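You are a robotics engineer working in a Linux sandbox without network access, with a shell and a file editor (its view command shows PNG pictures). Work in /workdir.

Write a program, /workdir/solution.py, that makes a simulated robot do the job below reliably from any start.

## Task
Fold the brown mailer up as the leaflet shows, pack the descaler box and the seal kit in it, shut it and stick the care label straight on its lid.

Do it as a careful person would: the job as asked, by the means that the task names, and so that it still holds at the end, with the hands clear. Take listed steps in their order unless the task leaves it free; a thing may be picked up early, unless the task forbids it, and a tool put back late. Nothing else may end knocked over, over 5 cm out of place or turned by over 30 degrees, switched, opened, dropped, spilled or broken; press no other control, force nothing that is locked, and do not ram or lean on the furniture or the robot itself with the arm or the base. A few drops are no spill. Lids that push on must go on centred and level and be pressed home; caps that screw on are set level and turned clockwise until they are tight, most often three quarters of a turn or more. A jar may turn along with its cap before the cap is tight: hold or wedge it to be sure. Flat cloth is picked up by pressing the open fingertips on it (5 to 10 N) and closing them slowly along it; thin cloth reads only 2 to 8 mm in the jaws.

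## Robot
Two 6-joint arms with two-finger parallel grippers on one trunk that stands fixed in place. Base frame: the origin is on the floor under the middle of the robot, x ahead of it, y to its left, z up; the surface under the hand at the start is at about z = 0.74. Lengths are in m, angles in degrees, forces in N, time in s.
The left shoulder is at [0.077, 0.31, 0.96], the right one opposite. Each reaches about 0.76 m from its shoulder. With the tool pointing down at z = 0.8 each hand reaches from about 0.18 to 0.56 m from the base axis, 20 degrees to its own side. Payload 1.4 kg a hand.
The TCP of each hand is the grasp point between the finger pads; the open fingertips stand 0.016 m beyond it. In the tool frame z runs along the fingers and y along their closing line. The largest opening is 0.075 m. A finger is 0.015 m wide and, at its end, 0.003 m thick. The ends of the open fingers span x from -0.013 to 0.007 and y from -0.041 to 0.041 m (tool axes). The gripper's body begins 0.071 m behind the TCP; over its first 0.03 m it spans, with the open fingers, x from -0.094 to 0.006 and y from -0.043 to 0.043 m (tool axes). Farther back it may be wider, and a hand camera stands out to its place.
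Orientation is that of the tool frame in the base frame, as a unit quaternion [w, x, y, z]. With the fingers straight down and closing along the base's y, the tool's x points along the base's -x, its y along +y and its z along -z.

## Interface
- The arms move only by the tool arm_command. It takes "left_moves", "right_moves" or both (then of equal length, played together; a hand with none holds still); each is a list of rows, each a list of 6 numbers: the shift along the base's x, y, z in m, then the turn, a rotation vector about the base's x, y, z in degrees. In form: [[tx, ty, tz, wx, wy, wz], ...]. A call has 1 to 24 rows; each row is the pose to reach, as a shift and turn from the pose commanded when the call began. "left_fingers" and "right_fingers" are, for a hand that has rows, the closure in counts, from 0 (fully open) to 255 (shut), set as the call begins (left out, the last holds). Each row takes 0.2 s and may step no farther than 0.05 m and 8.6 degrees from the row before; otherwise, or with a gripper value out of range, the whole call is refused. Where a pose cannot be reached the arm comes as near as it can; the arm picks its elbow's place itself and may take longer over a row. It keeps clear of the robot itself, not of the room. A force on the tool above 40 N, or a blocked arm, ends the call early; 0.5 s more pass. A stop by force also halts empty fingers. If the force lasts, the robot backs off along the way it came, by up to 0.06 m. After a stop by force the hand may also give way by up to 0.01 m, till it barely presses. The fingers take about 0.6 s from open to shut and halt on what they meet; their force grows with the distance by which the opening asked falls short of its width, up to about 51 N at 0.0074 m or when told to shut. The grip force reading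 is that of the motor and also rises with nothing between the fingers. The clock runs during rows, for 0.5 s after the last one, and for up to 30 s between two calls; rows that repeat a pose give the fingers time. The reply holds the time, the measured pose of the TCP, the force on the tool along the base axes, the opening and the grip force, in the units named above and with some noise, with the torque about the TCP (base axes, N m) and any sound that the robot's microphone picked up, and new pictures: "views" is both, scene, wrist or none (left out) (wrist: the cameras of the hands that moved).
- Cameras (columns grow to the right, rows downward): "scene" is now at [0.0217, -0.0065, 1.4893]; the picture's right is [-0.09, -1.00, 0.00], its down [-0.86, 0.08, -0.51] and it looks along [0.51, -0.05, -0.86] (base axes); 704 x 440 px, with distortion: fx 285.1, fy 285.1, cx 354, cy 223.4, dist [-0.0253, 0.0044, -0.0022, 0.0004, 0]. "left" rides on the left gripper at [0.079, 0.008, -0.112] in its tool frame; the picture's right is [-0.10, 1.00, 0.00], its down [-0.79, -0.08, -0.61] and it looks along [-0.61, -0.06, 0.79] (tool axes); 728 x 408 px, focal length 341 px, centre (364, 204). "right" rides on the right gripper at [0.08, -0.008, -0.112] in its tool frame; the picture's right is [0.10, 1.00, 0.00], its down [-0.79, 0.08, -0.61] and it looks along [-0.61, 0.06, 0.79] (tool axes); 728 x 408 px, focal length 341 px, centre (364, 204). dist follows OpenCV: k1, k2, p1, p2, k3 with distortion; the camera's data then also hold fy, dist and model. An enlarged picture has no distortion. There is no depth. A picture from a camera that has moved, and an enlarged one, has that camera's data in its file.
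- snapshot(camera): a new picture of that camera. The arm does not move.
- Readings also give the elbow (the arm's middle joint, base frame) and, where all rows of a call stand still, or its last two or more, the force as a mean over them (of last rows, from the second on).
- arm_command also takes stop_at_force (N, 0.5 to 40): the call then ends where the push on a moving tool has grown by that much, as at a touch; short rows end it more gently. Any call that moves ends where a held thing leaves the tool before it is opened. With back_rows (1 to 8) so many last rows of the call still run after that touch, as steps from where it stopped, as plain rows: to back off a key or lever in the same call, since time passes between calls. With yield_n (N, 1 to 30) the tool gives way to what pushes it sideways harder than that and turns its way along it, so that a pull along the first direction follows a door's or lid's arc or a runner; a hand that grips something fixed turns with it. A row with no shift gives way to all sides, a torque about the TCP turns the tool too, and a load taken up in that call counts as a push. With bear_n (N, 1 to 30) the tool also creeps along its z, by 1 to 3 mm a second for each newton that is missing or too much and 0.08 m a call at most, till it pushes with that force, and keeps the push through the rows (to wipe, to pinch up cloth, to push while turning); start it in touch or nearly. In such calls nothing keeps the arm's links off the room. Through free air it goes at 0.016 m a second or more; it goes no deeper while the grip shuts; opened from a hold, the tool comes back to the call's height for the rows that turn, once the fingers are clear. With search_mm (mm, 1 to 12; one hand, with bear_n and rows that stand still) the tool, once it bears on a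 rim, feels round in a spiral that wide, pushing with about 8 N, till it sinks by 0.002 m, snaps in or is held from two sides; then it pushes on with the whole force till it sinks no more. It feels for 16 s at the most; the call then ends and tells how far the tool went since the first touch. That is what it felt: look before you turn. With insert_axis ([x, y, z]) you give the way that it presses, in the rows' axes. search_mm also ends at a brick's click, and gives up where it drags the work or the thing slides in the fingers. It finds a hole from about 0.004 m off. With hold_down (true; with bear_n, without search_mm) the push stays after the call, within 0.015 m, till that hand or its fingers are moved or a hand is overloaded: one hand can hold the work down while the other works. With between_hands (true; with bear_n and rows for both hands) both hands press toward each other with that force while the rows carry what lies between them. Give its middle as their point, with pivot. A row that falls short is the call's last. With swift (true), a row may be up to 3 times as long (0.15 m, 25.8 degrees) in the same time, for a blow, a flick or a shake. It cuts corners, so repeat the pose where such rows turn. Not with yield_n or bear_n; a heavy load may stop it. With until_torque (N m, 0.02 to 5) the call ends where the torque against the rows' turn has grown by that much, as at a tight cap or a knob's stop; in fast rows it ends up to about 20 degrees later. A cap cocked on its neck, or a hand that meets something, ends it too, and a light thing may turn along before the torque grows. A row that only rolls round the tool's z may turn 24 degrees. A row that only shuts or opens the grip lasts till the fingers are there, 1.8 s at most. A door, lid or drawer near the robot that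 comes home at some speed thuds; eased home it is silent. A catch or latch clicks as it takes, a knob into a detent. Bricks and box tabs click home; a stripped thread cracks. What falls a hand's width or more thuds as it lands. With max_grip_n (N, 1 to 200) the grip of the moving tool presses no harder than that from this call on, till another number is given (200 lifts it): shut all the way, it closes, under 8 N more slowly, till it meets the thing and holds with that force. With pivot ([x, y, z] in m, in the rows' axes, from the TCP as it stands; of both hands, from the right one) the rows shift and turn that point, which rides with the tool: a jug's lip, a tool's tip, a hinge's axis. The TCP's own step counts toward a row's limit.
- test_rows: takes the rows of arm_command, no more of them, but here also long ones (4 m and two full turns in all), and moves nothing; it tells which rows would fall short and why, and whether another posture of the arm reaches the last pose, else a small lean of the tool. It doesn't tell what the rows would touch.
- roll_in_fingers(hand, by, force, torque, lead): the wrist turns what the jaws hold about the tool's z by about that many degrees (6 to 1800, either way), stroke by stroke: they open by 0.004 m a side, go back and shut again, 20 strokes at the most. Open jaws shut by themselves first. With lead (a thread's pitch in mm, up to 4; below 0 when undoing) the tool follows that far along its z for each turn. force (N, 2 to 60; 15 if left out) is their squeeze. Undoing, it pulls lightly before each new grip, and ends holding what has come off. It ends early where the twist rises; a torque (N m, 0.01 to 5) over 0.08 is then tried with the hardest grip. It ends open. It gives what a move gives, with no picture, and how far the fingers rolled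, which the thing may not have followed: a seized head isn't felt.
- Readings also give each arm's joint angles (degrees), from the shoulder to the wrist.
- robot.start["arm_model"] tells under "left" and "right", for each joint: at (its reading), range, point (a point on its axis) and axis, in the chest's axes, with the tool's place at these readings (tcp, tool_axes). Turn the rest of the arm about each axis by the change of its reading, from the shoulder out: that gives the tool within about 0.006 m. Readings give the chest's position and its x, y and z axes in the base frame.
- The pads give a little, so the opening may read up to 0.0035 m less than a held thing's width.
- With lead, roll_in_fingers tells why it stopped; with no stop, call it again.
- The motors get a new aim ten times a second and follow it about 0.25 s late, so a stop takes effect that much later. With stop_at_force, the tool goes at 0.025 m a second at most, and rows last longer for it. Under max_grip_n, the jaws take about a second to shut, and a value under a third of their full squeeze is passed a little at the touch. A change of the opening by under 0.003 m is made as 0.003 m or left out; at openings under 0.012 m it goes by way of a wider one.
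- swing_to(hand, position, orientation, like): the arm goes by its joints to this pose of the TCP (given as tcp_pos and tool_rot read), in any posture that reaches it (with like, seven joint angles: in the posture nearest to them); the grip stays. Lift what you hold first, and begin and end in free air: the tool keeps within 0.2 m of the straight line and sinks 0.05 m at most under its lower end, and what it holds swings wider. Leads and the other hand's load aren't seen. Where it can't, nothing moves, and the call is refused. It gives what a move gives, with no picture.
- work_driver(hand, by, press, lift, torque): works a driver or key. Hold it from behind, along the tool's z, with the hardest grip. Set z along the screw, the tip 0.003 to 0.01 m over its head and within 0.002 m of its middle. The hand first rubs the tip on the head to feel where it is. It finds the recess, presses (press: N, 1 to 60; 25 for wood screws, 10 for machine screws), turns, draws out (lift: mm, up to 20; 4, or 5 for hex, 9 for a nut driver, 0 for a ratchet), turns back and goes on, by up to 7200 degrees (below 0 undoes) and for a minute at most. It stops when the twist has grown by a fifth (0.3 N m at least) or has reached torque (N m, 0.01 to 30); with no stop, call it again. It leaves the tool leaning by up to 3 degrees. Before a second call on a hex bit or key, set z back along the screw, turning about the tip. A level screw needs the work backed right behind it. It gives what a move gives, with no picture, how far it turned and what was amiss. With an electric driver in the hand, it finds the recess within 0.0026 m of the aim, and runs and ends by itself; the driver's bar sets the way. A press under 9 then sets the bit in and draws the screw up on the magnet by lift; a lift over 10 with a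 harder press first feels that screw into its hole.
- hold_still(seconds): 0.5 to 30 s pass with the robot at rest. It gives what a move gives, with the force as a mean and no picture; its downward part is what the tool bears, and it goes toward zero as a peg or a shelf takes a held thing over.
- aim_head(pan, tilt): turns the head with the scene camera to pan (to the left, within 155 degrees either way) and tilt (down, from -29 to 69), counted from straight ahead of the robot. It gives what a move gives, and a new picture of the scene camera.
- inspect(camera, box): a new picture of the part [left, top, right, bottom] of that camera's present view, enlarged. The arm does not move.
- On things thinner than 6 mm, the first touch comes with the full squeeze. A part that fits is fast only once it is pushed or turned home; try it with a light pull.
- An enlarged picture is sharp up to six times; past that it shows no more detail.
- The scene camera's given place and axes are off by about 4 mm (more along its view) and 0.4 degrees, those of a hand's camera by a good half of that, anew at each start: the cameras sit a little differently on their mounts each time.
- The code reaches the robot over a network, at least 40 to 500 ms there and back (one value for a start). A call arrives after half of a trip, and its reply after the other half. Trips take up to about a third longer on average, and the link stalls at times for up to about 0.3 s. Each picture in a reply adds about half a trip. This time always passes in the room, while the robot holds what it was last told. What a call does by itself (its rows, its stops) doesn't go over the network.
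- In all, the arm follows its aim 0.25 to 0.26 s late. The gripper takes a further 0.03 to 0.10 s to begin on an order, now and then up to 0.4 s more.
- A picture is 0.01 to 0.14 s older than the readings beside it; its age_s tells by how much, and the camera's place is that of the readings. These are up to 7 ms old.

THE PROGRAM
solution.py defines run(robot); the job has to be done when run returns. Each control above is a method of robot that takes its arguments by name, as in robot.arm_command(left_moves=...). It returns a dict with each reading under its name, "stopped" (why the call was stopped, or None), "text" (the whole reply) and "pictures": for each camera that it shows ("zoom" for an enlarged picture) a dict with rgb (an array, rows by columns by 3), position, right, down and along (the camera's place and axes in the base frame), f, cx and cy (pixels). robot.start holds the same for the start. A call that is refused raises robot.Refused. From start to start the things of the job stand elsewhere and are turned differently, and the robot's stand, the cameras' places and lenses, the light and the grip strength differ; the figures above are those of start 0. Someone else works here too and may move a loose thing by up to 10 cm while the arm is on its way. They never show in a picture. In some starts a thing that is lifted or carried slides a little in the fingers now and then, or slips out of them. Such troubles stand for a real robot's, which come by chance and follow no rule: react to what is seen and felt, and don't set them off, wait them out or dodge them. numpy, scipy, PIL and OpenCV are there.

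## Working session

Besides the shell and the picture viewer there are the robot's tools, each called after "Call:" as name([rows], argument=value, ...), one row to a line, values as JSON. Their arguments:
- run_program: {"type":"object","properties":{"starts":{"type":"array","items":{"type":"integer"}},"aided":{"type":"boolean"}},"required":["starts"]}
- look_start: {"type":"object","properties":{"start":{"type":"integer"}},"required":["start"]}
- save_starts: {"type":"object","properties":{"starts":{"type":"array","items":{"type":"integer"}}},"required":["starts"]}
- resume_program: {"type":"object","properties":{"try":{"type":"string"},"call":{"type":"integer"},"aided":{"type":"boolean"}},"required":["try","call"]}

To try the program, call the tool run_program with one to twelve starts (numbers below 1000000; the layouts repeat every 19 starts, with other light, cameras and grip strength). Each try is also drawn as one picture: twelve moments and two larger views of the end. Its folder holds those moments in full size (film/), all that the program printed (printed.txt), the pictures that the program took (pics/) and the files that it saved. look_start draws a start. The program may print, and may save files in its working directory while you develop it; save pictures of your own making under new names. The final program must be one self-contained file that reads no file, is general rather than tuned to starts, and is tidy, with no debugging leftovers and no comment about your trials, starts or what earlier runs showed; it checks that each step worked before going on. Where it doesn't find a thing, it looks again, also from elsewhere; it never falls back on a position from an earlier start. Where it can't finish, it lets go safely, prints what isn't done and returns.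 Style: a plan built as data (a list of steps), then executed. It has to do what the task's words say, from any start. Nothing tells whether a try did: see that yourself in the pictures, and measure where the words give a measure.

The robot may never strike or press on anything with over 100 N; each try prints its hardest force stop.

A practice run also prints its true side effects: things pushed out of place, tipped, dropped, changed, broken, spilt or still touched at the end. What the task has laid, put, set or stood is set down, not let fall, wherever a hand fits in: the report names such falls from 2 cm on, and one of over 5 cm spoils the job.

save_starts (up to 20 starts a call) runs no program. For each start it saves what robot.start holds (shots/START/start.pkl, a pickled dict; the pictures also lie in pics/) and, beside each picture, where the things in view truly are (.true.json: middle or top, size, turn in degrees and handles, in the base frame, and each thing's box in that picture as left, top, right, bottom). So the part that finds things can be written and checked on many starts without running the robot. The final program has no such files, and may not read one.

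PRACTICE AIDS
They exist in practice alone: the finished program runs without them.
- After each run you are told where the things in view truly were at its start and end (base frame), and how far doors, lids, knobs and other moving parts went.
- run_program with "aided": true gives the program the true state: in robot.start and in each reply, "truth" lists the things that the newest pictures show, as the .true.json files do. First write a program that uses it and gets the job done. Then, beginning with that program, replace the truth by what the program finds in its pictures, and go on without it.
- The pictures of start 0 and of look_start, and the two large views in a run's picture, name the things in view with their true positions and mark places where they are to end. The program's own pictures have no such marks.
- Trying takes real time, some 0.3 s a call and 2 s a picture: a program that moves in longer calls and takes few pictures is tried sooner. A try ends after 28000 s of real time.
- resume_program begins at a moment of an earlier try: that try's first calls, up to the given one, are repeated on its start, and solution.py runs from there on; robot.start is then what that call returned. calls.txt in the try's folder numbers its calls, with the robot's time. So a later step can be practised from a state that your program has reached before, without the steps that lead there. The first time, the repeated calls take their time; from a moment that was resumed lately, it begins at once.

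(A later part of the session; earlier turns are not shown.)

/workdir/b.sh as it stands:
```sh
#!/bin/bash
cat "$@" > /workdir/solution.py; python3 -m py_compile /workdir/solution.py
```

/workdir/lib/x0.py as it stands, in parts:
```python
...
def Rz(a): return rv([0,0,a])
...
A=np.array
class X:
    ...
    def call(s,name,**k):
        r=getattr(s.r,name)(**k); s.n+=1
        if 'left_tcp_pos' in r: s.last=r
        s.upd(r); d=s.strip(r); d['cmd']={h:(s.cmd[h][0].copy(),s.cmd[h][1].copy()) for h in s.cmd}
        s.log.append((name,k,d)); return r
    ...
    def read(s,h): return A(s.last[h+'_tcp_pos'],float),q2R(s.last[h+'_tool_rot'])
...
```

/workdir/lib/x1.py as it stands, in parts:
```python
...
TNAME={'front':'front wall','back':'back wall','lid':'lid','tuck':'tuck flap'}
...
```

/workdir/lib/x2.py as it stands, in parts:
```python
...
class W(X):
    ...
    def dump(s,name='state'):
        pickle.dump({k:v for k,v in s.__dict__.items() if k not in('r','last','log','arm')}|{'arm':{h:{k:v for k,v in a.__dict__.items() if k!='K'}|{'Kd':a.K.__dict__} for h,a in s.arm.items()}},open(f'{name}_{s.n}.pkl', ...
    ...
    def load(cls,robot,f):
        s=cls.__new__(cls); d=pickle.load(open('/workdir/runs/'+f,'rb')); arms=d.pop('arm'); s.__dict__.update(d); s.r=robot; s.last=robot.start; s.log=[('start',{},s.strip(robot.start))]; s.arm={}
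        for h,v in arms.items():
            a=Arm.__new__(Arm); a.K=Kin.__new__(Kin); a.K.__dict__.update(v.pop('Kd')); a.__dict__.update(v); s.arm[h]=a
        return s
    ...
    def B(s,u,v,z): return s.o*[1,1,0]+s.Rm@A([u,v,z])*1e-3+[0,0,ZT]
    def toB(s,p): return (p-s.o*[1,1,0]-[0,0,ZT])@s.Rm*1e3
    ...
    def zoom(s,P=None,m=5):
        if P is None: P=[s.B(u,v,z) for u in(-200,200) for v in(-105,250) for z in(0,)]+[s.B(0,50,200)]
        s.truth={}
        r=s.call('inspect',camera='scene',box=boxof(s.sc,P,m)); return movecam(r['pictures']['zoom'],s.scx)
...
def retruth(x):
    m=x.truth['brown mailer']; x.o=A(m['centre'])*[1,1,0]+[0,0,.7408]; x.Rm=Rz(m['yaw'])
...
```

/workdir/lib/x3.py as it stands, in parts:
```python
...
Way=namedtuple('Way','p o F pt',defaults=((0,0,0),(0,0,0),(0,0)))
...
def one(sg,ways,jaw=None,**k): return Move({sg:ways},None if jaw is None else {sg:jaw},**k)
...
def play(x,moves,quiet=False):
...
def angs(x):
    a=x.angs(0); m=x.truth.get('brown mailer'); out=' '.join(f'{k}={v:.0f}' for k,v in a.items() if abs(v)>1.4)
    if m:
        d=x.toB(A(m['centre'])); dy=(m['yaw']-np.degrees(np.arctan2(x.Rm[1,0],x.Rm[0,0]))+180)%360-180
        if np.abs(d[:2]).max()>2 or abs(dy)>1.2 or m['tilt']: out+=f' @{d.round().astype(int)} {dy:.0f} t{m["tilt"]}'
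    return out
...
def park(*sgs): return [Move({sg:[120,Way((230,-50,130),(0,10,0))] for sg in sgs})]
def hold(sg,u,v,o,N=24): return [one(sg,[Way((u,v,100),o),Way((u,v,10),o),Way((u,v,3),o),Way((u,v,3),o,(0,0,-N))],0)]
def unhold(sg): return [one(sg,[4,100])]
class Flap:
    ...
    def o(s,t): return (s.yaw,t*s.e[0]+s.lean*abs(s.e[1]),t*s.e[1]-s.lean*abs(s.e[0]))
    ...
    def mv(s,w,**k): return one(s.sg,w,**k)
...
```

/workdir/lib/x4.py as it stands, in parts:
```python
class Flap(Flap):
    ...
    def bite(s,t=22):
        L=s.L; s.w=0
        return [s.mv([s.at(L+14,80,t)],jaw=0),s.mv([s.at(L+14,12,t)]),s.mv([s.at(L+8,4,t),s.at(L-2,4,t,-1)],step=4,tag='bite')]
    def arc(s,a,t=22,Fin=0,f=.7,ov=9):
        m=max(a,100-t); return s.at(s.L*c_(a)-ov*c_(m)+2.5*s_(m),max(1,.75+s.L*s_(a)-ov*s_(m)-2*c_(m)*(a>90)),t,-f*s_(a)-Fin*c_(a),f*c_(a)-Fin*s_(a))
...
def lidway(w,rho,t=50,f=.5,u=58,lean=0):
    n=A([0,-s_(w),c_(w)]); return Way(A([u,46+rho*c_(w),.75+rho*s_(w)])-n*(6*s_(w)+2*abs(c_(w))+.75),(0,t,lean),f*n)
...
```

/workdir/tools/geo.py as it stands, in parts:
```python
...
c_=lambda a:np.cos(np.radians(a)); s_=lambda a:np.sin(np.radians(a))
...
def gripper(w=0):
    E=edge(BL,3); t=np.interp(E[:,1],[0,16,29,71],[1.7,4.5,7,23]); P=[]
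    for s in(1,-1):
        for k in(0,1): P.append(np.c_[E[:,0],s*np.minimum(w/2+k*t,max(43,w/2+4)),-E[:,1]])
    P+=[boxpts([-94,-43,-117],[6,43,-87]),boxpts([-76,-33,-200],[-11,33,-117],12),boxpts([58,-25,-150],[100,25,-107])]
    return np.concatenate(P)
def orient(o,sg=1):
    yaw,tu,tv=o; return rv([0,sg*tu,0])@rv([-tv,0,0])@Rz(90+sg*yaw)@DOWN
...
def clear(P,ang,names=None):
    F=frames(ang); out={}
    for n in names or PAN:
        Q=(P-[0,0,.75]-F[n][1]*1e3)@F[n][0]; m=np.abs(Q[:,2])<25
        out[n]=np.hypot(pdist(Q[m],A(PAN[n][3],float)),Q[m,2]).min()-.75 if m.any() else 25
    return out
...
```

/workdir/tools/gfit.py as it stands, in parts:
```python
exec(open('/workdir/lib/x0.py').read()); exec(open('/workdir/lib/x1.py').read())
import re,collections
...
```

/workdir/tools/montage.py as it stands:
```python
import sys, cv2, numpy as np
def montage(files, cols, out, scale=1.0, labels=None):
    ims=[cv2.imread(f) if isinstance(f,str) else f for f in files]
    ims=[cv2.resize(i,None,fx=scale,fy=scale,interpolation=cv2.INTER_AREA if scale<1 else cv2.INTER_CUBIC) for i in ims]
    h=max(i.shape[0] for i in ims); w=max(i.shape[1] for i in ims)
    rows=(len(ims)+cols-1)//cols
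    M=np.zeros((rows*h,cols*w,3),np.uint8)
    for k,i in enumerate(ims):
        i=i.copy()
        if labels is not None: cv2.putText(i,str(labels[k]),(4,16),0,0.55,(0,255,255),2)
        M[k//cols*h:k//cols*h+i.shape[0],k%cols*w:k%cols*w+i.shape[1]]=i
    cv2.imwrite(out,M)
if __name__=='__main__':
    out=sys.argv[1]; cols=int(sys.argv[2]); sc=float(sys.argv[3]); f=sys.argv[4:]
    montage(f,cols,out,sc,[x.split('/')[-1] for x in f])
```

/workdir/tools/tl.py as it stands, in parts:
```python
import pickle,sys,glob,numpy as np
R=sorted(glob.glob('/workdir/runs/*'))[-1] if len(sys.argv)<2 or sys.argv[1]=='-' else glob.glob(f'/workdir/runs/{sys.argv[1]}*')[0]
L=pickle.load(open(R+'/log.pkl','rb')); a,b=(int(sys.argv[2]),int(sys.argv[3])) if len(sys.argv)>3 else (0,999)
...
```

View /workdir/scratch/a.png

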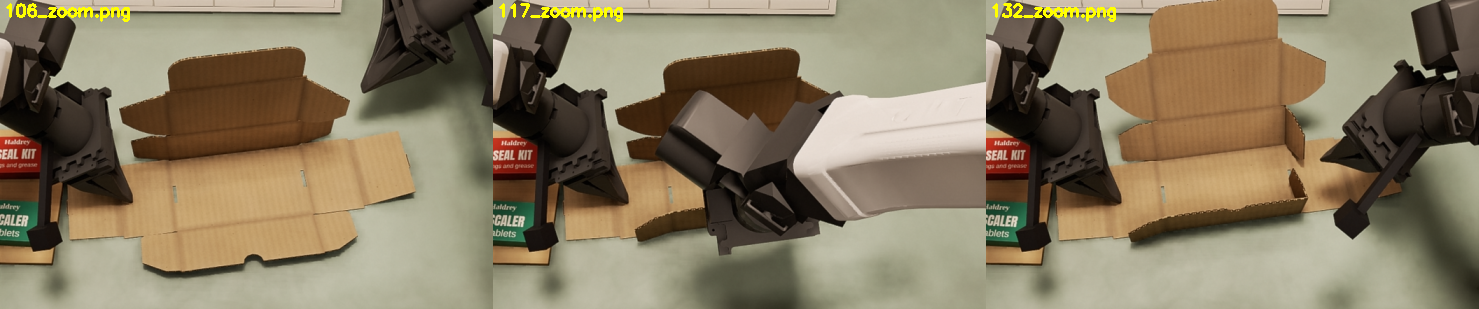

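View /workdir/runs/041_start14/film.png

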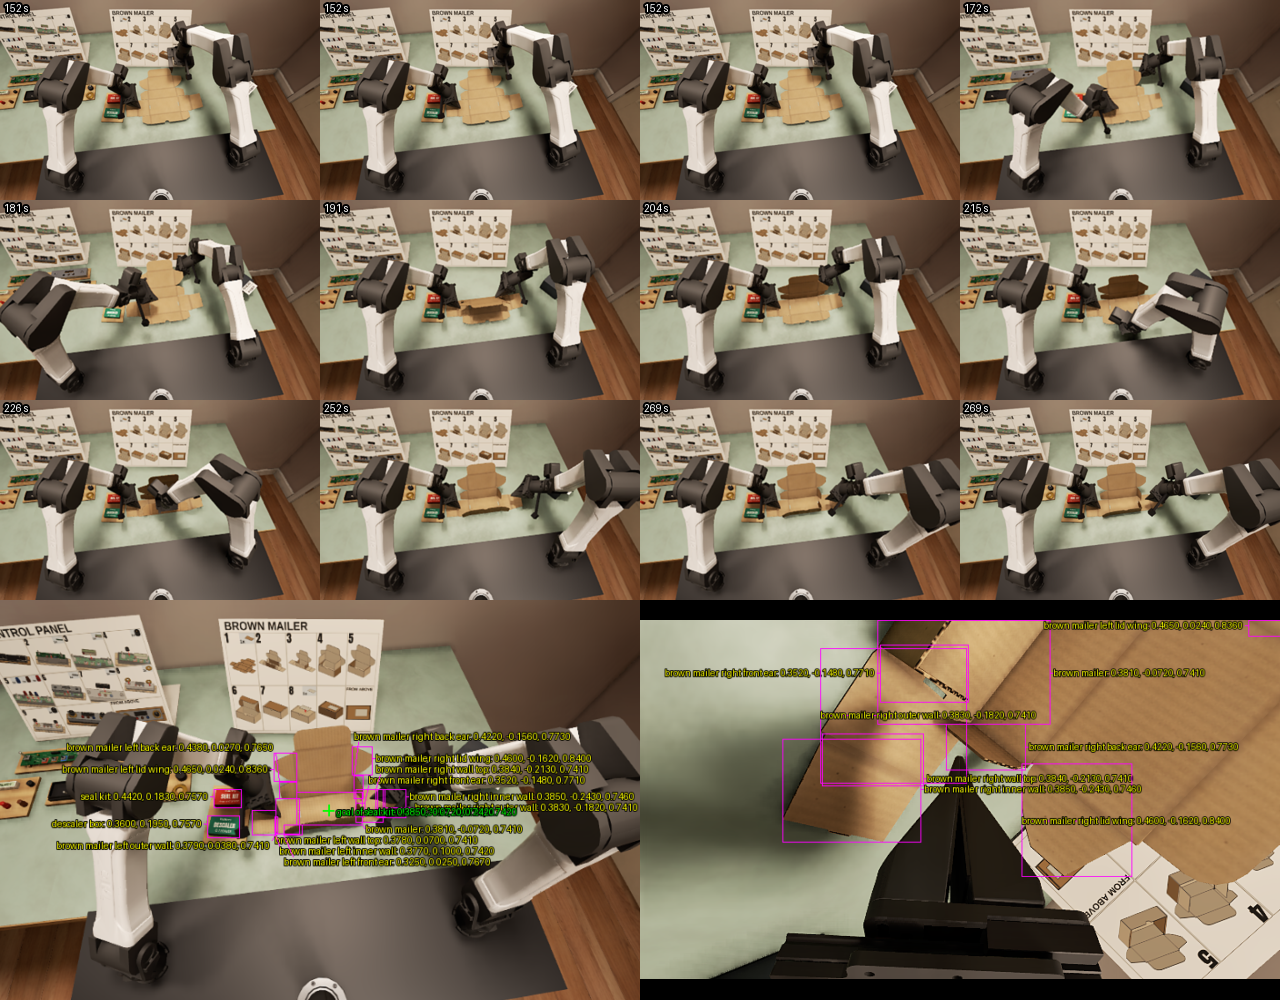

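```bash
cd /workdir && cat > scratch/t.py <<'E'
exec(open('/workdir/tools/geo.py').read())
G=gripper(0); far=np.linalg.norm(G,axis=1)>14
E=[0,34,51,68,85,102,119,136,160]; o=lambda e:(np.interp(e,E,[0,0,0,0,0,-8,-18,-28,-35]),np.interp(e,E,[40,40,42,45,48,50,50,50,48]),np.interp(e,E,[5,-5,-15,-25,-28,-30,-30,-30,-32]))
for e in range(90,171,10):
    z=np.interp(e,[0,60,100,150],[7,11,10,5]); d=A([c_(e),-s_(e),0]); n=A([-s_(e),-c_(e),0])
    tip=A([78.4,46,z])+34*d-n*(6*abs(c_(e))+1.7*abs(s_(e))+.75); P=G@orient(o(e)).T+tip
    ang=dict(back=90,front=88,feR=-12,wingR=27,beR=e)
    Q=P-[78.4,46,0]; a=Q@d; m=(a>-2)&(a<41.4)&(P[:,2]<56.5-np.clip(a-17,0,99)*.6); k=(Q@n)[m]; i=k.argmax()
    print(e,tip.round(),{k:round(v) for k,v in clear(P[far],ang).items() if v<15},'pen',k[i].round(1),'at r,z',a[m][i].round(),P[m][i,2].round())
E
python3 scratch/t.py
```

```text
90 [81. 12. 10.] {'base': 14, 'beR': 7, 'wingR': 14, 'outR': 11} pen 1.3 at r,z 40.0 10.0
100 [76. 12. 10.] {'base': 12, 'beR': 9, 'wingR': 15, 'outR': 11} pen -0.3 at r,z 40.0 10.0
110 [71. 13.  9.] {'base': 11, 'beR': 11, 'wingR': 13, 'outR': 11} pen -2.1 at r,z 41.0 9.0
120 [66. 14.  8.] {'base': 9, 'beR': 10, 'wingR': 12, 'outR': 9} pen -3.7 at r,z 41.0 9.0
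130 [61. 16.  7.] {'base': 7, 'feR': 15, 'beR': 10, 'wingR': 12, 'outR': 8} pen -4.8 at r,z 29.0 8.0
140 [56. 19.  6.] {'base': 5, 'feR': 10, 'beR': 8, 'wingR': 10, 'outR': 7, 'inR': 10} pen -4.6 at r,z 29.0 7.0
150 [52. 23.  5.] {'base': 4, 'back': 13, 'feR': 7, 'beR': 7, 'wingR': 7, 'outR': 7, 'topR': 14, 'inR': 7} pen -4.2 at r,z 29.0 6.0
160 [49. 28.  5.] {'base': 4, 'back': 9, 'feR': 5, 'beR': 5, 'wingR': 4, 'outR': 8, 'topR': 13, 'inR': 5} pen -3.7 at r,z 29.0 6.0
170 [46. 33.  5.] {'base': 4, 'back': 3, 'feR': 8, 'beR': 2, 'wingR': 3, 'outR': 8, 'topR': 12, 'inR': 5} pen -3.0 at r,z 30.0 6.0
```

```bash
cd /workdir && cat > scratch/t.py <<'E'
exec(open('/workdir/tools/geo.py').read())
import itertools
G=gripper(0); far=np.linalg.norm(G,axis=1)>14
def ev(e,z,o,wing=30):
    d=A([c_(e),-s_(e),0]); n=A([-s_(e),-c_(e),0])
    P=G@orient(o).T; a=P@d+32; h=P[:,2]+z; m=(a>-2)&(a<41.4)&(h<56.5-np.clip(a-17,0,99)*.6); k=(P@n)[m]; i=k.argmax(); hh=h[m][k>k[i]-1].max()
    tip=A([78.4,46,z])+32*d-n*(k[i]+.75); P=P+tip
    return tip,min(clear(P[far],dict(back=91,front=88,feR=-12,wingR=wing),['lid','wingR','back','front','feR','tuck']).values()),hh-z,P[far,2].min(),P[P[:,2]<85,0].max()
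for e,z in((50,28),(80,24),(110,20),(130,17),(150,14),(165,12)):
    R=[]
    for o in itertools.product(range(-60,91,15),range(20,56,5),range(-40,1,5)):
        tip,c,hh,zm,um=ev(e,z,o)
        if hh<8 and zm>6: R.append((round(min(c,16)-.1*o[1]+.15*o[2],1),o,round(c),round(hh),round(um)))
    print(e,z,sorted(R)[::-1][:5])
E
python3 scratch/t.py
```

```text
50 28 [(12.5, (-60, 35, 0), 19, 4, 256), (np.float64(12.4), (-60, 30, 0), 15, 5, 252), (np.float64(12.3), (-45, 35, 0), 16, 4, 251), (12.0, (-30, 40, 0), 18, 3, 244), (12.0, (-45, 40, 0), 20, 4, 254)]
80 24 [(np.float64(10.9), (-60, 45, 0), 15, 5, 264), (10.5, (0, 55, 0), 17, 1, 231), (10.5, (-15, 55, 0), 18, 3, 262), (np.float64(10.3), (-30, 50, 0), 15, 4, 257), (10.2, (-45, 50, -5), 18, 5, 276)]
110 20 [(6.8, (-30, 55, -25), 17, 3, 274), (6.5, (-30, 50, -30), 17, 2, 250), (6.0, (-15, 55, -30), 18, 1, 252), (6.0, (-30, 55, -30), 18, 3, 271), (5.8, (-15, 50, -35), 17, 1, 228)]
130 17 [(np.float64(0.5), (-30, 55, -30), 11, 3, 259), (np.float64(-0.6), (-15, 55, -35), 10, 2, 246), (np.float64(-1.9), (-15, 50, -40), 9, 3, 214), (np.float64(-2.1), (-15, 55, -40), 9, 2, 241), (np.float64(-2.9), (0, 55, -40), 9, 3, 210)]
150 14 [(np.float64(-3.5), (-60, 25, -5), 0, 5, 195), (np.float64(-3.7), (-60, 35, 0), 0, 6, 203), (np.float64(-4.2), (-60, 30, -5), 0, 6, 200), (np.float64(-4.2), (-60, 20, -10), -1, 7, 186), (np.float64(-4.5), (-60, 40, 0), -1, 2, 213)]
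165 12 [(np.float64(-4.2), (-60, 35, 0), -1, 7, 202), (np.float64(-4.5), (-60, 40, 0), -1, 5, 211), (np.float64(-4.6), (90, 20, -30), 2, 8, 180), (np.float64(-5.1), (-60, 40, -5), 0, 6, 211), (np.float64(-5.3), (90, 20, -35), 2, 5, 181)]
```

```bash
cd /workdir
cat >> lib/x4.py <<'E'
def half(x,sg): x.zoom([x.B(sg*u,v,z) for u in(20,200) for v in(-60,100) for z in(0,150)])
def nudges(sg):
    return [one(sg,[Way((150,110,110),(0,45,0)),lidway(48,100,u=90,f=0),lidway(48,100,u=62,f=0)],0),one(sg,[lidway(w,100,u=62,f=.1) for w in(55,65,75,85,92,96)],step=10,tag='nb'),
        one(sg,[lidway(75,100,u=62,f=0),Way((160,80,110),(0,45,0)),Way((170,-20,110),(0,30,0)),Way((100,-100,100),(90,0,-22)),Way((50,-70,48),(90,0,-22))]),
        one(sg,[Way((50,-45,48),(90,0,-22))],step=5,tag='nf'),one(sg,[Way((50,-70,48),(90,0,-22)),Way((100,-100,100),(90,0,-22)),Way((190,-30,100),(0,25,0))],tag='out')]
E
cat > exp/e23.py <<'E'
STATE='041_start14/state_95.pkl'
def main(x):
    half(x,1); retruth(x)
    play(x,nudges(1)); x.dump('n'); print('n',x.n)
    f=Flap(1,'side',(141,-15),(1,0),58.6,0,.04)
    M=f.bite()+[f.mv([f.arc(a,t,2,.7) for a,t in((16,22),(24,25),(32,28),(40,31),(48,34),(56,37),(64,40))],step=8,tag='64')]
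    sp=lambda u,z,t,l=0,w=0,F=(0,0,0),v=-4:Way((u,v,z),(0,t,l),F,(0,-w/2))
    M+=[one(1,[sp(145,50,45,v=-12)],step=8,tag='b0'),
       one(1,[sp(128,52,50,-10,v=-10)],step=8,tag='b'),one(1,[sp(108,50,55,-20)],step=8,tag='c'),one(1,[sp(84,45,55,-25,F=(-.7,0,0))],step=8,tag='d')]
    play(x,M); half(x,1); x.dump('d'); print('d',x.n)
    M=[one(1,[sp(83,45,55,-25,40,(-.7,0,0))],40,tag='open'),one(1,[sp(83,45,40,-28,40,(-.7,0,0))],tag='t40'),one(1,[sp(83,45,25,-30,40,(-.7,0,0))],tag='t25'),one(1,[sp(83,42,0,-30,40,(-.5,0,0))],tag='t0'),
       one(1,[sp(83,25,0,-30,40,(0,0,0))],step=6,tag='down'),one(1,[sp(83,18,0,-30,22,(0,0,0))],22,tag='22'),one(1,[sp(82,16,0,-30,7,(0,0,0))],0,hold=4,tag='pinch',max_grip_n=20)]
    play(x,M); half(x,1)
    play(x,[one(1,[sp(86,16,0,-30,16,(0,0,0))],16,tag='open'),one(1,[100],tag='up')]+park(1)); half(x,1); print(angs(x))
E
./b.sh lib/x[0-4].py exp/e23.py; tail -3 runs/041_start14/calls.txt
```

```text
93 265.3 s arm_command
94 269.2 s arm_command
95 269.4 s inspect
```

Call:
resume_program(try="041_start14", call=95, aided=true)

```text
start 14: the program crashed; ended at 312 s after 22 calls; force stops 0; side effects: cs box right side is still touched; cs box right inner is still touched; picture: runs/042_start14/film.png
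truly, at the start (base frame, m): brown mailer middle [0.319, -0.082, 0.741], turned -91.0 degrees; descaler box middle [0.352, 0.183, 0.757], turned -109.0 degrees; brown mailer inside top [0.323, -0.082, 0.742], turned -91.0 degrees; seal kit middle [0.433, 0.159, 0.757], turned -104.0 degrees; care label middle [0.389, -0.513, 0.815], turned -55.0 degrees; brown mailer right inner wall middle [0.316, -0.253, 0.741], turned to -0.0 degrees (shut 90.0, open 0.0); brown mailer right wall top middle [0.316, -0.223, 0.741], turned to -0.0 degrees (shut 90.0, open 0.0); brown mailer right outer wall middle [0.317, -0.192, 0.741], turned to -0.0 degrees (shut 90.0, open 0.0); brown mailer right front ear middle [0.244, -0.178, 0.741], turned to -0.0 degrees (shut 90.0, open 0.0); brown mailer right back ear middle [0.39, -0.181, 0.741], turned to 0.0 degrees (shut 90.0, open 0.0); trim ring middle [0.481, 0.39, 0.758], turned -90.0 degrees; trim ring middle [0.481, 0.32, 0.758], turned -90.0 degrees; brown mailer right lid wing middle [0.467, -0.178, 0.741], turned to 0.0 degrees (shut 90.0, open 0.0); brown mailer front wall middle [0.245, -0.08, 0.741], turned to 0.0 degrees (shut 90.0, open 0.0); brown mailer back wall middle [0.394, -0.083, 0.741], turned to -0.0 degrees (shut 90.0, open 0.0); panel dial middle [0.529, 0.39, 0.756], turned -90.0 degrees
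truly, at the end (base frame, m): brown mailer middle [0.384, -0.068, 0.741], turned -88.0 degrees; descaler box middle [0.36, 0.196, 0.757], turned -100.0 degrees; brown mailer inside top [0.388, -0.068, 0.742], turned -88.0 degrees; seal kit middle [0.442, 0.184, 0.757], turned -96.0 degrees; brown mailer right wall top middle [0.385, -0.117, 0.787], turned to 126.5 degrees (shut 90.0, open 0.0); brown mailer left wall top middle [0.379, 0.073, 0.741], turned to 1.0 degrees (shut 90.0, open 0.0); brown mailer left outer wall middle [0.38, 0.042, 0.741], turned to 0.1 degrees (shut 90.0, open 0.0); brown mailer right outer wall middle [0.386, -0.133, 0.765], turned to 123.0 degrees (shut 90.0, open 0.0); brown mailer right inner wall middle [0.385, -0.096, 0.765], turned to -24.3 degrees (shut 90.0, open 0.0); brown mailer left inner wall middle [0.378, 0.103, 0.742], turned to 0.0 degrees (shut 90.0, open 0.0); brown mailer right front ear middle [0.335, -0.131, 0.769], turned to 151.1 degrees (shut 90.0, open 0.0); brown mailer right back ear middle [0.438, -0.128, 0.77], turned to 148.0 degrees (shut 90.0, open 0.0); brown mailer left back ear middle [0.443, 0.032, 0.763], turned to -7.4 degrees (shut 90.0, open 0.0); brown mailer left front ear middle [0.318, 0.027, 0.763], turned to -8.3 degrees (shut 90.0, open 0.0); brown mailer front wall middle [0.324, -0.071, 0.766], turned to 60.1 degrees (shut 90.0, open 0.0); brown mailer back wall middle [0.445, -0.066, 0.766], turned to 57.5 degrees (shut 90.0, open 0.0)
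truly, parts that move: brown mailer right inner wall turns from 90 (shut) to 0 (open) degrees: -0 at the start, -24.5 to 28 on the way, -24.3 at the end; brown mailer right wall top turns from 90 (shut) to 0 (open) degrees: -0 at the start, -0 to 126.6 on the way, 126.5 at the end; brown mailer right outer wall turns from 90 (shut) to 0 (open) degrees: -0 at the start, -0.3 to 127.6 on the way, 123 at the end; brown mailer right front ear turns from 90 (shut) to 0 (open) degrees: -0 at the start, -28.4 to 172 on the way, 151.1 at the end; brown mailer right back ear turns from 90 (shut) to 0 (open) degrees: 0 at the start, -28.4 to 158.9 on the way, 148 at the end; brown mailer right lid wing turns from 90 (shut) to 0 (open) degrees: 0 at the start, 0 to 53.4 on the way, 26.8 at the end; brown mailer front wall turns from 90 (shut) to 0 (open) degrees: 0 at the start, 0 to 153.9 on the way, 60.1 at the end; brown mailer back wall turns from 90 (shut) to 0 (open) degrees: -0 at the start, -0 to 153.4 on the way, 57.5 at the end
eL=-12 beL=-8 topL=2
n 102
#105 bite r[201 -15   4]e[3 0 0] front=91 back=90 lid=4 feR=98 beR=71 wingR=27 topR=2 inR=7 feL=-12 beL=-8 topL=2
#106 64 r[166 -16  43]e[ 1 -1 -3] front=91 back=90 lid=4 feR=98 beR=71 wingR=27 outR=10 topR=17 inR=28 feL=-12 beL=-8 topL=2
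#107 b0 r[149 -14  47]e[ 4 -2 -3] front=91 back=90 lid=4 feR=98 beR=71 wingR=27 outR=16 topR=16 inR=25 feL=-12 beL=-8 outL=3 topL=2 @[0 0 6] 0 t4
#108 b r[134 -10  50]e[ 6  0 -2] front=91 back=90 lid=4 feR=98 beR=73 wingR=27 outR=32 topR=8 inR=14 feL=-12 beL=-8 outL=4 topL=2 @[0 0 6] 0 t4
#109 c r[107  -7  58]e[-1 -3  8] front=91 back=90 lid=4 feR=98 beR=81 wingR=27 outR=65 topR=6 inR=12 feL=-12 beL=-8 topL=2 @[0 0 3] 0 t1
#110 d r[86 -3 44]e[ 2  1 -1] front=91 back=90 lid=4 feR=98 beR=87 wingR=27 outR=83 topR=5 inR=11 feL=-12 beL=-8 outL=3 topL=2 @[0 0 5] 0 t3
d 111
#112 open r[96  6 44]e[13 10 -1] feR=103 beR=93 wingR=27 outR=91 topR=5 inR=11 feL=-12 beL=-9 outL=7 topL=4 @[-2  0 18] 0 t10
#113 t40 r[87  2 47]e[4 6 2] feR=147 beR=141 wingR=27 outR=110 topR=9 inR=12 feL=-11 beL=-8 outL=2 topL=2 @[0 0 4] 0 t2
#114 t25 r[85  1 48]e[2 5 3] feR=153 beR=145 wingR=27 outR=117 topR=12 inR=16 feL=-11 beL=-8 topL=2
#115 t0 r[78  2 49]e[-5  6  7] front=67 feR=163 beR=159 wingR=27 outR=126 topR=53 inR=21 feL=-11 beL=-8 topL=2
#116 down r[72  7 36]e[-11  11  11] front=63 feR=157 beR=153 wingR=27 outR=128 topR=80 inR=19 feL=-10 beL=-8 topL=2
  !! 117 stopped in row 1 (right hand): the held thing left the tool; the commanded pose is now the []
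end call 117 real 34
Traceback (most recent call last):
  File "solution.py", line 312, in run
    try: main(x)
         ~~~~^^^
  File "solution.py", line 462, in main
    play(x,M); half(x,1)
    ~~~~^^^^^
  File "solution.py", line 349, in play
    x.go(left=C.get('left'),right=C.get('right'),lf=J.get(-1),rf=J.get(1),step=.049,deg=8.5,hold=m['hold'],**m['kw'])
    ~~~~^^^^^^^^^^^^^^^^^^^^^^^^^^^^^^^^^^^^^^^^^^^^^^^^^^^^^^^^^^^^^^^^^^^^^^^^^^^^^^^^^^^^^^^^^^^^^^^^^^^^^^^^^^^^^
  File "solution.py", line 58, in go
    if (r['stopped'] and not kw) or any('reach' in e or 'meet' in e for e in extra): raise RuntimeError('short')
                                                                                     ^^^^^^^^^^^^^^^^^^^^^^^^^^^
RuntimeError: short
```

```bash
cd /workdir && cat >> lib/x4.py <<'E'
def sideway(th,al,r,t,lean=0,w=0,f=.2,v=-4):
    """inner fingertip on the outside of the inner wall: outer wall at th, inner wall pointing at al"""
    d=A([c_(al),0,s_(al)]); n=A([-s_(al),0,c_(al)]); K=A([80.6+58.1*c_(th),v,.75+58.1*s_(th)])+2.5*A([c_((al+th)/2),0,s_((al+th)/2)])
    return Way(K+r*d-n*(2.5 if al<150 else 1),(0,t,lean),f*n,(0,w/2))
def sideroll(sg,f):
    M=f.bite()
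    def early(th,dl,t):
        al=th+dl; m=max(al,100-t); w=sideway(th,al,58,t,v=-15); return w._replace(p=w.p+A([-10*c_(m),0,-10*s_(m)]),F=w.F+A([-.5,0,0]))
    M+=[one(sg,[early(*a) for a in((2,14,26),(6,19,32),(11,22,38),(17,25,44),(24,25,46))],step=8,tag='th24')]
    M+=[one(sg,[sideway(th,th+22,47,t,l) for th,t,l in((32,46,0),(42,44,-5),(52,38,-12),(62,30,-20),(72,22,-27))],step=10,tag='th72')]
    M+=[one(sg,[sideway(th,th+22,45,t,l) for th,t,l in((82,14,-30),(88,8,-32))],step=10,tag='th88')]
    M+=[one(sg,[sideway(88,110,45,5,-32,48)],48,tag='open')]
    M+=[one(sg,[sideway(90,al,44,0,-32,48,.45)],step=10,tag=f'al{al}') for al in(130,150,170,190,210)]
    return M
E
cat > exp/e24.py <<'E'
STATE='042_start14/n_102.pkl'
def main(x):
    x.zoom(); retruth(x)
    play(x,unhold(-1)+hold(-1,60,-5,(90,30,0))); half(x,1); retruth(x); x.dump('h'); print('h',x.n,angs(x))
    f=Flap(1,'side',(141,-15),(1,0),58.6,0,.04)
    play(x,sideroll(1,f)); half(x,1); x.dump('d'); print('d',x.n)
    sp=lambda u,z,w,F=(0,0,0),v=-4:Way((u,v,z),(0,0,-32),F,(0,-w/2))
    M=[one(1,[sp(83,27,32)],32,tag='32'),one(1,[sp(83,20,22)],22,tag='22'),one(1,[sp(82,16,7)],0,hold=4,tag='pinch',max_grip_n=20)]
    play(x,M); half(x,1); print(x.last['text'][-300:])
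    play(x,[one(1,[sp(86,16,16)],16,tag='open',max_grip_n=200),one(1,[100],tag='up')]+park(1)); half(x,1); print(angs(x))
E
sed -i "s/if (r\['stopped'\] and not kw) or/if (r['stopped'] and not kw and 'held thing' not in r['stopped']) or/" lib/x0.py
./b.sh lib/x[0-4].py exp/e24.py
```

```text
(no output)
```

Call:
resume_program(try="042_start14", call=102, aided=true)

```text
start 14: the program ran to its end; ended at 329 s after 26 calls; force stops 0; side effects: cs box left side is still touched; picture: runs/043_start14/film.png
truly, at the start (base frame, m): brown mailer middle [0.319, -0.082, 0.741], turned -91.0 degrees; descaler box middle [0.352, 0.183, 0.757], turned -109.0 degrees; brown mailer inside top [0.323, -0.082, 0.742], turned -91.0 degrees; seal kit middle [0.433, 0.159, 0.757], turned -104.0 degrees; care label middle [0.389, -0.513, 0.815], turned -55.0 degrees; brown mailer right inner wall middle [0.316, -0.253, 0.741], turned to -0.0 degrees (shut 90.0, open 0.0); brown mailer right wall top middle [0.316, -0.223, 0.741], turned to -0.0 degrees (shut 90.0, open 0.0); brown mailer right outer wall middle [0.317, -0.192, 0.741], turned to -0.0 degrees (shut 90.0, open 0.0); brown mailer right front ear middle [0.244, -0.178, 0.741], turned to -0.0 degrees (shut 90.0, open 0.0); brown mailer right back ear middle [0.39, -0.181, 0.741], turned to 0.0 degrees (shut 90.0, open 0.0); trim ring middle [0.481, 0.39, 0.758], turned -90.0 degrees; trim ring middle [0.481, 0.32, 0.758], turned -90.0 degrees; brown mailer right lid wing middle [0.467, -0.178, 0.741], turned to 0.0 degrees (shut 90.0, open 0.0); brown mailer front wall middle [0.245, -0.08, 0.741], turned to 0.0 degrees (shut 90.0, open 0.0); brown mailer back wall middle [0.394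, -0.083, 0.741], turned to -0.0 degrees (shut 90.0, open 0.0); panel dial middle [0.529, 0.39, 0.756], turned -90.0 degrees
truly, at the end (base frame, m): brown mailer middle [0.376, -0.097, 0.742], turned -93.0 degrees; descaler box middle [0.36, 0.195, 0.757], turned -100.0 degrees; brown mailer inside top [0.38, -0.097, 0.743], turned -93.0 degrees; seal kit middle [0.442, 0.183, 0.757], turned -96.0 degrees; care label middle [0.389, -0.513, 0.815], turned -55.0 degrees; brown mailer left outer wall middle [0.381, 0.013, 0.741], turned to 0.8 degrees (shut 90.0, open 0.0); brown mailer left front ear middle [0.33, 0.003, 0.768], turned to -11.4 degrees (shut 90.0, open 0.0); brown mailer left wall top middle [0.383, 0.044, 0.741], turned to 1.1 degrees (shut 90.0, open 0.0); brown mailer left back ear middle [0.436, -0.002, 0.766], turned to -8.5 degrees (shut 90.0, open 0.0); brown mailer left inner wall middle [0.384, 0.074, 0.742], turned to 0.0 degrees (shut 90.0, open 0.0); brown mailer front wall middle [0.329, -0.095, 0.771], turned to 87.8 degrees (shut 90.0, open 0.0); brown mailer back wall middle [0.429, -0.1, 0.77], turned to 75.3 degrees (shut 90.0, open 0.0); brown mailer left lid wing middle [0.452, -0.006, 0.841], turned to 0.1 degrees (shut 90.0, open 0.0); brown mailer lid middle [0.447, -0.099, 0.842], turned to 0.5 degrees (shut 90.0, open 0.0); brown mailer right wall top middle [0.37, -0.214, 0.791], turned to 51.2 degrees (shut 90.0, open 0.0); brown mailer right inner wall middle [0.371, -0.187, 0.804], turned to 55.5 degrees (shut 90.0, open 0.0)
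truly, parts that move: brown mailer right inner wall turns from 90 (shut) to 0 (open) degrees: -0 at the start, -0 to 107.7 on the way, 55.5 at the end; brown mailer right wall top turns from 90 (shut) to 0 (open) degrees: -0 at the start, -0 to 93.7 on the way, 51.2 at the end; brown mailer right outer wall turns from 90 (shut) to 0 (open) degrees: -0 at the start, -1.7 to 90.6 on the way, 50.7 at the end; brown mailer right front ear turns from 90 (shut) to 0 (open) degrees: -0 at the start, -0 to 98.5 on the way, 89.2 at the end; brown mailer right back ear turns from 90 (shut) to 0 (open) degrees: 0 at the start, 0 to 90.6 on the way, 75.2 at the end; brown mailer right lid wing turns from 90 (shut) to 0 (open) degrees: 0 at the start, 0 to 26.9 on the way, 26.6 at the end; brown mailer front wall turns from 90 (shut) to 0 (open) degrees: 0 at the start, 0 to 90.9 on the way, 87.8 at the end; brown mailer back wall turns from 90 (shut) to 0 (open) degrees: -0 at the start, -0 to 93.1 on the way, 75.3 at the end
h 107 front=88 back=91 wingR=27 topR=2 inR=7 feL=-12 beL=-8 @[0 0 2] 0 t1
#110 bite r[200 -16   4]e[ 2 -1  0] front=88 back=91 lid=2 beR=71 wingR=27 outR=-2 topR=4 inR=9 feL=-12 beL=-8
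#111 th24 r[171 -15  61]e[1 0 1] front=88 back=89 lid=2 beR=71 wingR=27 outR=12 topR=15 inR=23 feL=-12 beL=-8 outL=2 @[0 1 4] 0 t2
#112 th72 r[100  -3 105]e[2 1 0] front=88 back=89 lid=2 feR=98 beR=80 wingR=27 outR=66 topR=13 inR=20 feL=-12 beL=-8 outL=2 @[0 1 3] 0 t2
#113 th88 r[ 71  -4 103]e[ 1  0 -1] front=88 back=89 lid=2 feR=98 beR=88 wingR=27 outR=85 topR=12 inR=19 feL=-12 beL=-8 @[0 1 2] 0 t1
#114 open r[ 70  -4 105]e[0 0 1] front=88 back=89 lid=2 feR=98 beR=89 wingR=27 outR=88 topR=10 inR=16 feL=-12 beL=-8 @[0 1 2] 0 t1
#115 al130 r[54 -5 95]e[ 1 -1 -2] front=88 back=89 lid=2 feR=98 beR=91 wingR=27 outR=91 topR=20 inR=26 feL=-12 beL=-8
#116 al150 r[44 -4 83]e[ 3  0 -1] front=88 back=89 lid=2 feR=98 beR=91 wingR=27 outR=91 topR=38 inR=29 feL=-12 beL=-8
#117 al170 r[39 -5 68]e[ 4 -1 -2] front=88 back=89 lid=2 feR=98 beR=91 wingR=27 outR=91 topR=58 inR=28 feL=-12 beL=-8
#118 al190 r[38 -4 53]e[ 3  0 -1] front=88 back=89 lid=2 feR=98 beR=90 wingR=27 outR=90 topR=80 inR=27 feL=-12 beL=-8
#119 al210 r[41 -3 39]e[1 1 0] front=88 back=72 lid=2 feR=98 beR=90 wingR=27 outR=90 topR=93 inR=31 feL=-12 beL=-8
d 120
#121 32 r[84 -1 29]e[1 3 2] front=88 back=71 feR=96 beR=90 outR=90 topR=94 inR=50 feL=-12 beL=-8
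#122 22 r[85 -1 22]e[2 3 2] front=88 back=71 feR=94 beR=90 outR=90 topR=94 inR=68 feL=-12 beL=-8
#123 pinch r[83 -1 18]e[1 3 2] front=88 back=71 feR=89 beR=89 outR=90 topR=73 inR=108 feL=-12 beL=-8
joint angles: [27.1, 18.0, 0.0, 142.8, -11.0, 104.6, 28.8]
right_elbow: [0.1509, -0.2539, 1.211]
right joints allow a turn about the tool's z of: [90.0, -150.0]
chest position: [-0.0005, -0.0, 0.9601]
chest axes: [[1.0, 0.0, 0.0005], [0.0, 1.0, 0.0], [-0.0005, 0.0, 1.0]]
head pan, tilt: [-7.2, 62.1]
#125 open r[87 -2 17]e[1 2 1] front=88 back=71 feR=89 beR=89 outR=89 topR=76 inR=98 feL=-11 beL=-8
#126 up r[ 78  -6 101]e[ 0 -2  1] front=88 back=71 feR=89 beR=75 wingR=27 outR=51 topR=51 inR=56 feL=-11 beL=-8 @[0 1 2] 0 t1
front=88 back=75 feR=89 topR=51 inR=56 feL=-11 beL=-8 @[0 1 2] 0 t1
end call 128 real 31
```

```bash
cd /workdir && python3 tools/montage.py scratch/a.png 3 1 $(ls runs/043_start14/pics/*zoom.png | tail -3); python3 - <<'E'
import pickle
L=pickle.load(open('/workdir/runs/043_start14/log.pkl','rb'))
for i in (20,21,22): print(L[i][0],L[i][2]['text'][:900] if i==21 else '', L[i][2].get('right_grip_width'),L[i][2].get('right_grasp_force'))
print([t for t in L[21][2]['truth'] if 'inner' in t['name']])
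E
```

```text
arm_command  0.0203 0.6
arm_command t: 324.0
left_tcp_pos: [0.3703, -0.0055, 0.7563]
left_tool_rot: [0.191, 0.672, 0.689, -0.191]
left_wrist_force: [-2.5, 3.0, 28.0]
left_mean force: [-2.25, 2.11, 26.44]
left_torque: [0.01, -0.05, 0.02]
left_grip_width: 0.0
left_grasp_force: 39.2
left_joint angles: [39.6, 40.2, 0.0, 106.4, 11.9, 66.6, -44.5]
left_elbow: [0.207, 0.179, 1.1621]
right_tcp_pos: [0.3603, -0.1702, 0.7723]
right_tool_rot: [0.285, 0.047, 0.957, 0.013]
right_wrist_force: [-5.4, -2.6, 3.3]
right_mean force: [-0.9, -0.56, 3.49]
right_torque: [-0.1, -0.65, 0.11]
right_grip_width: 0.0057
right_grasp_force: 47.2
right_joint angles: [27.1, 18.0, 0.0, 142.8, -11.0, 104.6, 28.8]
right_elbow: [0.1509, -0.2539, 1.211]
right joints allow a turn about the tool's z of: [90.0, -150.0]
chest position: [-0.0005, -0.0, 0.9601]
chest axes: [[1.0, 0.0, 0.0005], [0.0, 1.0, 0.0], [-0.0005, 0.0, 1.0]]
head pan, tilt: [-7.2, 62.1] 0.0057 47.2
inspect  None None
[{'name': 'brown mailer right inner wall', 'centre': [0.372, -0.174, 0.772], 'handles': [[0.372, -0.174, 0.751]], 'moves': 'turns', 'axis': [-1.0, 0.05, 0.0], 'pivot': [0.372, -0.173, 0.8], 'now': 107.7, 'shut_open': [90.0, 0.0]}, {'name': 'brown mailer left inner wall', 'centre': [0.384, 0.074, 0.742], 'handles': [[0.385, 0.095, 0.742]], 'moves': 'turns', 'axis': [1.0, -0.05, 0.0], 'pivot': [0.383, 0.046, 0.741], 'now': 0.0, 'shut_open': [90.0, 0.0]}]
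```

View /workdir/scratch/a.png

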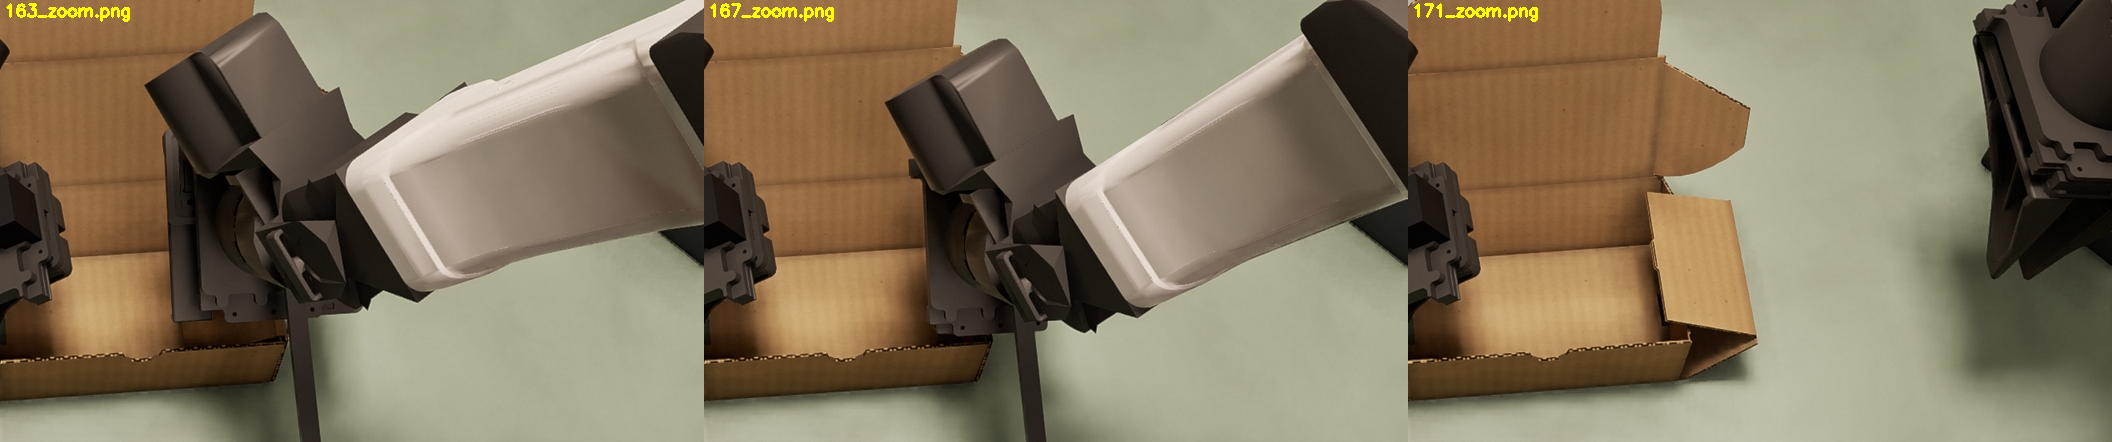

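```bash
cd /workdir && cat > tools/fresh.py <<'E'
import pickle,sys,glob
exec(open('/workdir/lib/x0.py').read());exec(open('/workdir/lib/x1.py').read())
R=sorted(glob.glob('/workdir/runs/*'))[-1] if len(sys.argv)<2 else glob.glob(f'/workdir/runs/{sys.argv[1]}*')[0]
N={'brown mailer '+v:k for k,v in TNAME.items()}
for i,(n,k,d) in enumerate(pickle.load(open(R+'/log.pkl','rb'))):
    T=d.get('truth') or []; print(i,n[:3],len(T),' '.join(f"{N[t['name']]}={t['now']:.0f}" if t['name'] in N else t['name'][-6:].replace(' ','') for t in T))
E
python3 tools/fresh.py
```

```text
0 sta 16 mailer erbox inside alkit topL=2 outL=-0 inL=0 beL=-8 feL=-12 wingL=0 inR=7 wingR=27 topR=2 board back=90 front=88
1 ins 16 mailer erbox inside alkit topL=2 outL=-0 inL=0 beL=-8 feL=-12 wingL=0 inR=7 wingR=27 topR=2 board back=90 front=88
2 arm 16 mailer erbox inside alkit wingL=0 beL=-8 feL=-12 topL=1 inR=7 outL=-0 inL=0 wingR=27 topR=2 lid=1 outR=-0 feR=98
3 arm 16 mailer erbox inside alkit outL=0 feL=-12 topL=1 beL=-8 inL=0 wingR=27 wingL=0 front=88 back=91 inR=7 topR=2 beR=71
4 arm 16 mailer erbox inside alkit outL=1 feL=-12 topL=1 beL=-8 inL=0 wingR=27 wingL=0 front=88 inR=7 back=91 topR=2 outR=-0
5 ins 16 mailer erbox inside alkit outL=1 feL=-12 topL=1 beL=-8 inL=0 wingR=27 wingL=0 front=88 inR=7 back=91 topR=2 outR=-0
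6 arm 16 mailer erbox inside alkit outL=1 feL=-12 topL=1 beL=-8 inL=0 inR=7 wingL=0 front=88 back=91 topR=2 lid=2 wingR=27
7 arm 16 mailer erbox inside alkit outL=1 feL=-12 topL=1 inR=7 beL=-8 inL=0 topR=2 wingL=0 front=88 back=91 outR=-0 lid=2
8 arm 16 mailer erbox inside alkit outL=0 inR=9 feL=-12 topL=1 beL=-8 topR=4 inL=0 wingL=0 outR=-2 front=88 back=91 beR=71
9 arm 16 mailer erbox inside alkit outL=2 inR=23 feL=-12 topL=1 beL=-8 topR=15 inL=0 outR=12 wingL=0 front=88 back=89 beR=71
10 arm 16 mailer erbox inside alkit outL=2 inR=20 feL=-12 topL=1 topR=13 beL=-8 inL=0 wingR=27 outR=66 feR=98 beR=80 front=88
11 arm 16 mailer erbox inside alkit outL=1 inR=19 feL=-12 topL=1 topR=12 beL=-8 inL=0 wingR=27 outR=85 feR=98 beR=88 front=88
12 arm 16 mailer erbox inside alkit outL=1 inR=16 feL=-12 topL=1 topR=10 beL=-8 inL=0 wingR=27 outR=88 feR=98 beR=89 front=88
13 arm 16 mailer erbox inside alkit outL=0 inR=26 feL=-12 topR=20 topL=1 beL=-8 outR=91 feR=98 inL=0 wingR=27 beR=91 front=88
14 arm 16 mailer erbox inside alkit outL=0 inR=29 topR=38 feL=-12 topL=1 beL=-8 outR=91 feR=98 beR=91 inL=0 wingR=27 front=88
15 arm 16 mailer erbox inside alkit outL=0 inR=28 topR=58 feL=-12 topL=1 feR=98 outR=91 beL=-8 beR=91 inL=0 front=88 wingR=27
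16 arm 16 mailer erbox inside alkit topR=80 inR=27 outL=0 feR=98 outR=90 feL=-12 topL=1 beR=90 beL=-8 front=88 inL=0 wingR=27
17 arm 16 mailer erbox inside alkit inR=31 topR=93 outL=0 feR=98 outR=90 feL=-12 topL=1 beR=90 beL=-8 front=88 inL=0 back=72
18 ins 16 mailer erbox inside alkit inR=31 topR=93 outL=0 feR=98 outR=90 feL=-12 topL=1 beR=90 beL=-8 front=88 inL=0 back=72
19 arm 16 mailer erbox inside alkit inR=50 outR=90 feR=96 topR=94 outL=0 feL=-12 beR=90 topL=1 beL=-8 front=88 inL=0 back=71
20 arm 16 mailer erbox inside alkit inR=68 outR=90 feR=94 outL=0 topR=94 beR=90 feL=-12 topL=1 beL=-8 front=88 inL=0 back=71
21 arm 16 mailer erbox inside alkit outR=90 inR=108 feR=89 outL=0 topR=73 beR=89 feL=-12 topL=1 beL=-8 inL=0 front=88 back=71
22 ins 16 mailer erbox inside alkit outR=90 inR=108 feR=89 outL=0 topR=73 beR=89 feL=-12 topL=1 beL=-8 inL=0 front=88 back=71
23 arm 16 mailer erbox inside alkit outR=89 inR=98 feR=89 outL=0 topR=76 beR=89 feL=-11 topL=1 beL=-8 inL=0 front=88 back=71
24 arm 16 mailer erbox inside alkit outL=1 feL=-11 topL=1 inR=56 beL=-8 topR=51 wingR=27 inL=0 feR=89 outR=51 beR=75 front=88
25 arm 16 mailer erbox inside alkit outL=1 feL=-11 topL=1 beL=-8 inL=0 front=88 back=75 wingL=0 lid=0 topR=51 inR=56 feR=89
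26 ins 16 mailer erbox inside alkit outL=1 feL=-11 topL=1 beL=-8 inL=0 front=88 back=75 wingL=0 lid=0 topR=51 inR=56 feR=89
```

```bash
cd /workdir
cat >> lib/x4.py <<'E'
def angs(x):
    T={t['name']:t for t in x.last.get('truth') or []}; a={n:T['brown mailer '+t] for n,t in TNAME.items() if 'brown mailer '+t in T}; v={n:t['now'] for n,t in a.items()}; m=T.get('brown mailer')
    if m:
        Rm=Rz(m['yaw'])
        for k,par in(('be','back'),('fe','front'),('wing','L')):
            for sd,sg in(('R',1),('L',-1)):
                if k+sd in a and par not in v:
                    ax=-sg*A(a[k+sd]['axis'])@Rm; v[par]=np.degrees(np.arctan2(ax[2],ax[1])) if k!='fe' else np.degrees(np.arctan2(-ax[2],ax[1]))
        if 'L' in v and 'back' in v: v.setdefault('lid',v['L']-v['back'])
        v.pop('L',0)
    out=' '.join(f'{k}={v[k]:.0f}' for k in TNAME if k in v and abs(v[k])>2.4 and k not in getattr(x,'mute',()))
    if m:
        d=x.toB(A(m['centre'])); dy=(m['yaw']-np.degrees(np.arctan2(x.Rm[1,0],x.Rm[0,0]))+180)%360-180
        if np.abs(d[:2]).max()>2 or abs(dy)>1.2 or m['tilt']>1: out+=f' @{d.round().astype(int)} {dy:.0f} t{m["tilt"]}'
    return out
E
cat > exp/e25.py <<'E'
STATE='043_start14/d_120.pkl'
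def main(x):
    x.mute=('feL','beL','wingR'); x.call('snapshot',camera='scene')
    sp=lambda u,z,w,F=(0,0,0),v=-4,t=0:Way((u,v,z),(0,t,-32),F,(0,-w/2))
    ip=lambda u,z,w,t,F=(0,0,0),v=-4:Way((u,v,z),(0,t,-32),F,(0,w/2))
    M=[one(1,[sp(83,27,32)],32,tag='32'),one(1,[sp(83,20,22)],22,tag='22'),one(1,[sp(83,14,13)],13,tag='13')]
    M+=[one(1,[ip(u,z,13,t,F)],hold=2,tag=f'u{u}') for u,z,t,F in((71,12,-3,(1,0,0)),(73,12,-6,(1.5,0,0)),(75,12,-8,(2,0,0)),(76,9,-8,(3,0,-2)),(77,7,-10,(4,0,-3)))]
    play(x,M)
    play(x,[one(1,[sp(90,12,24)],24,tag='open'),one(1,[100],tag='up')]+park(1)); half(x,1); print(angs(x))
E
./b.sh lib/x[0-4].py exp/e25.py
```

```text
(no output)
```

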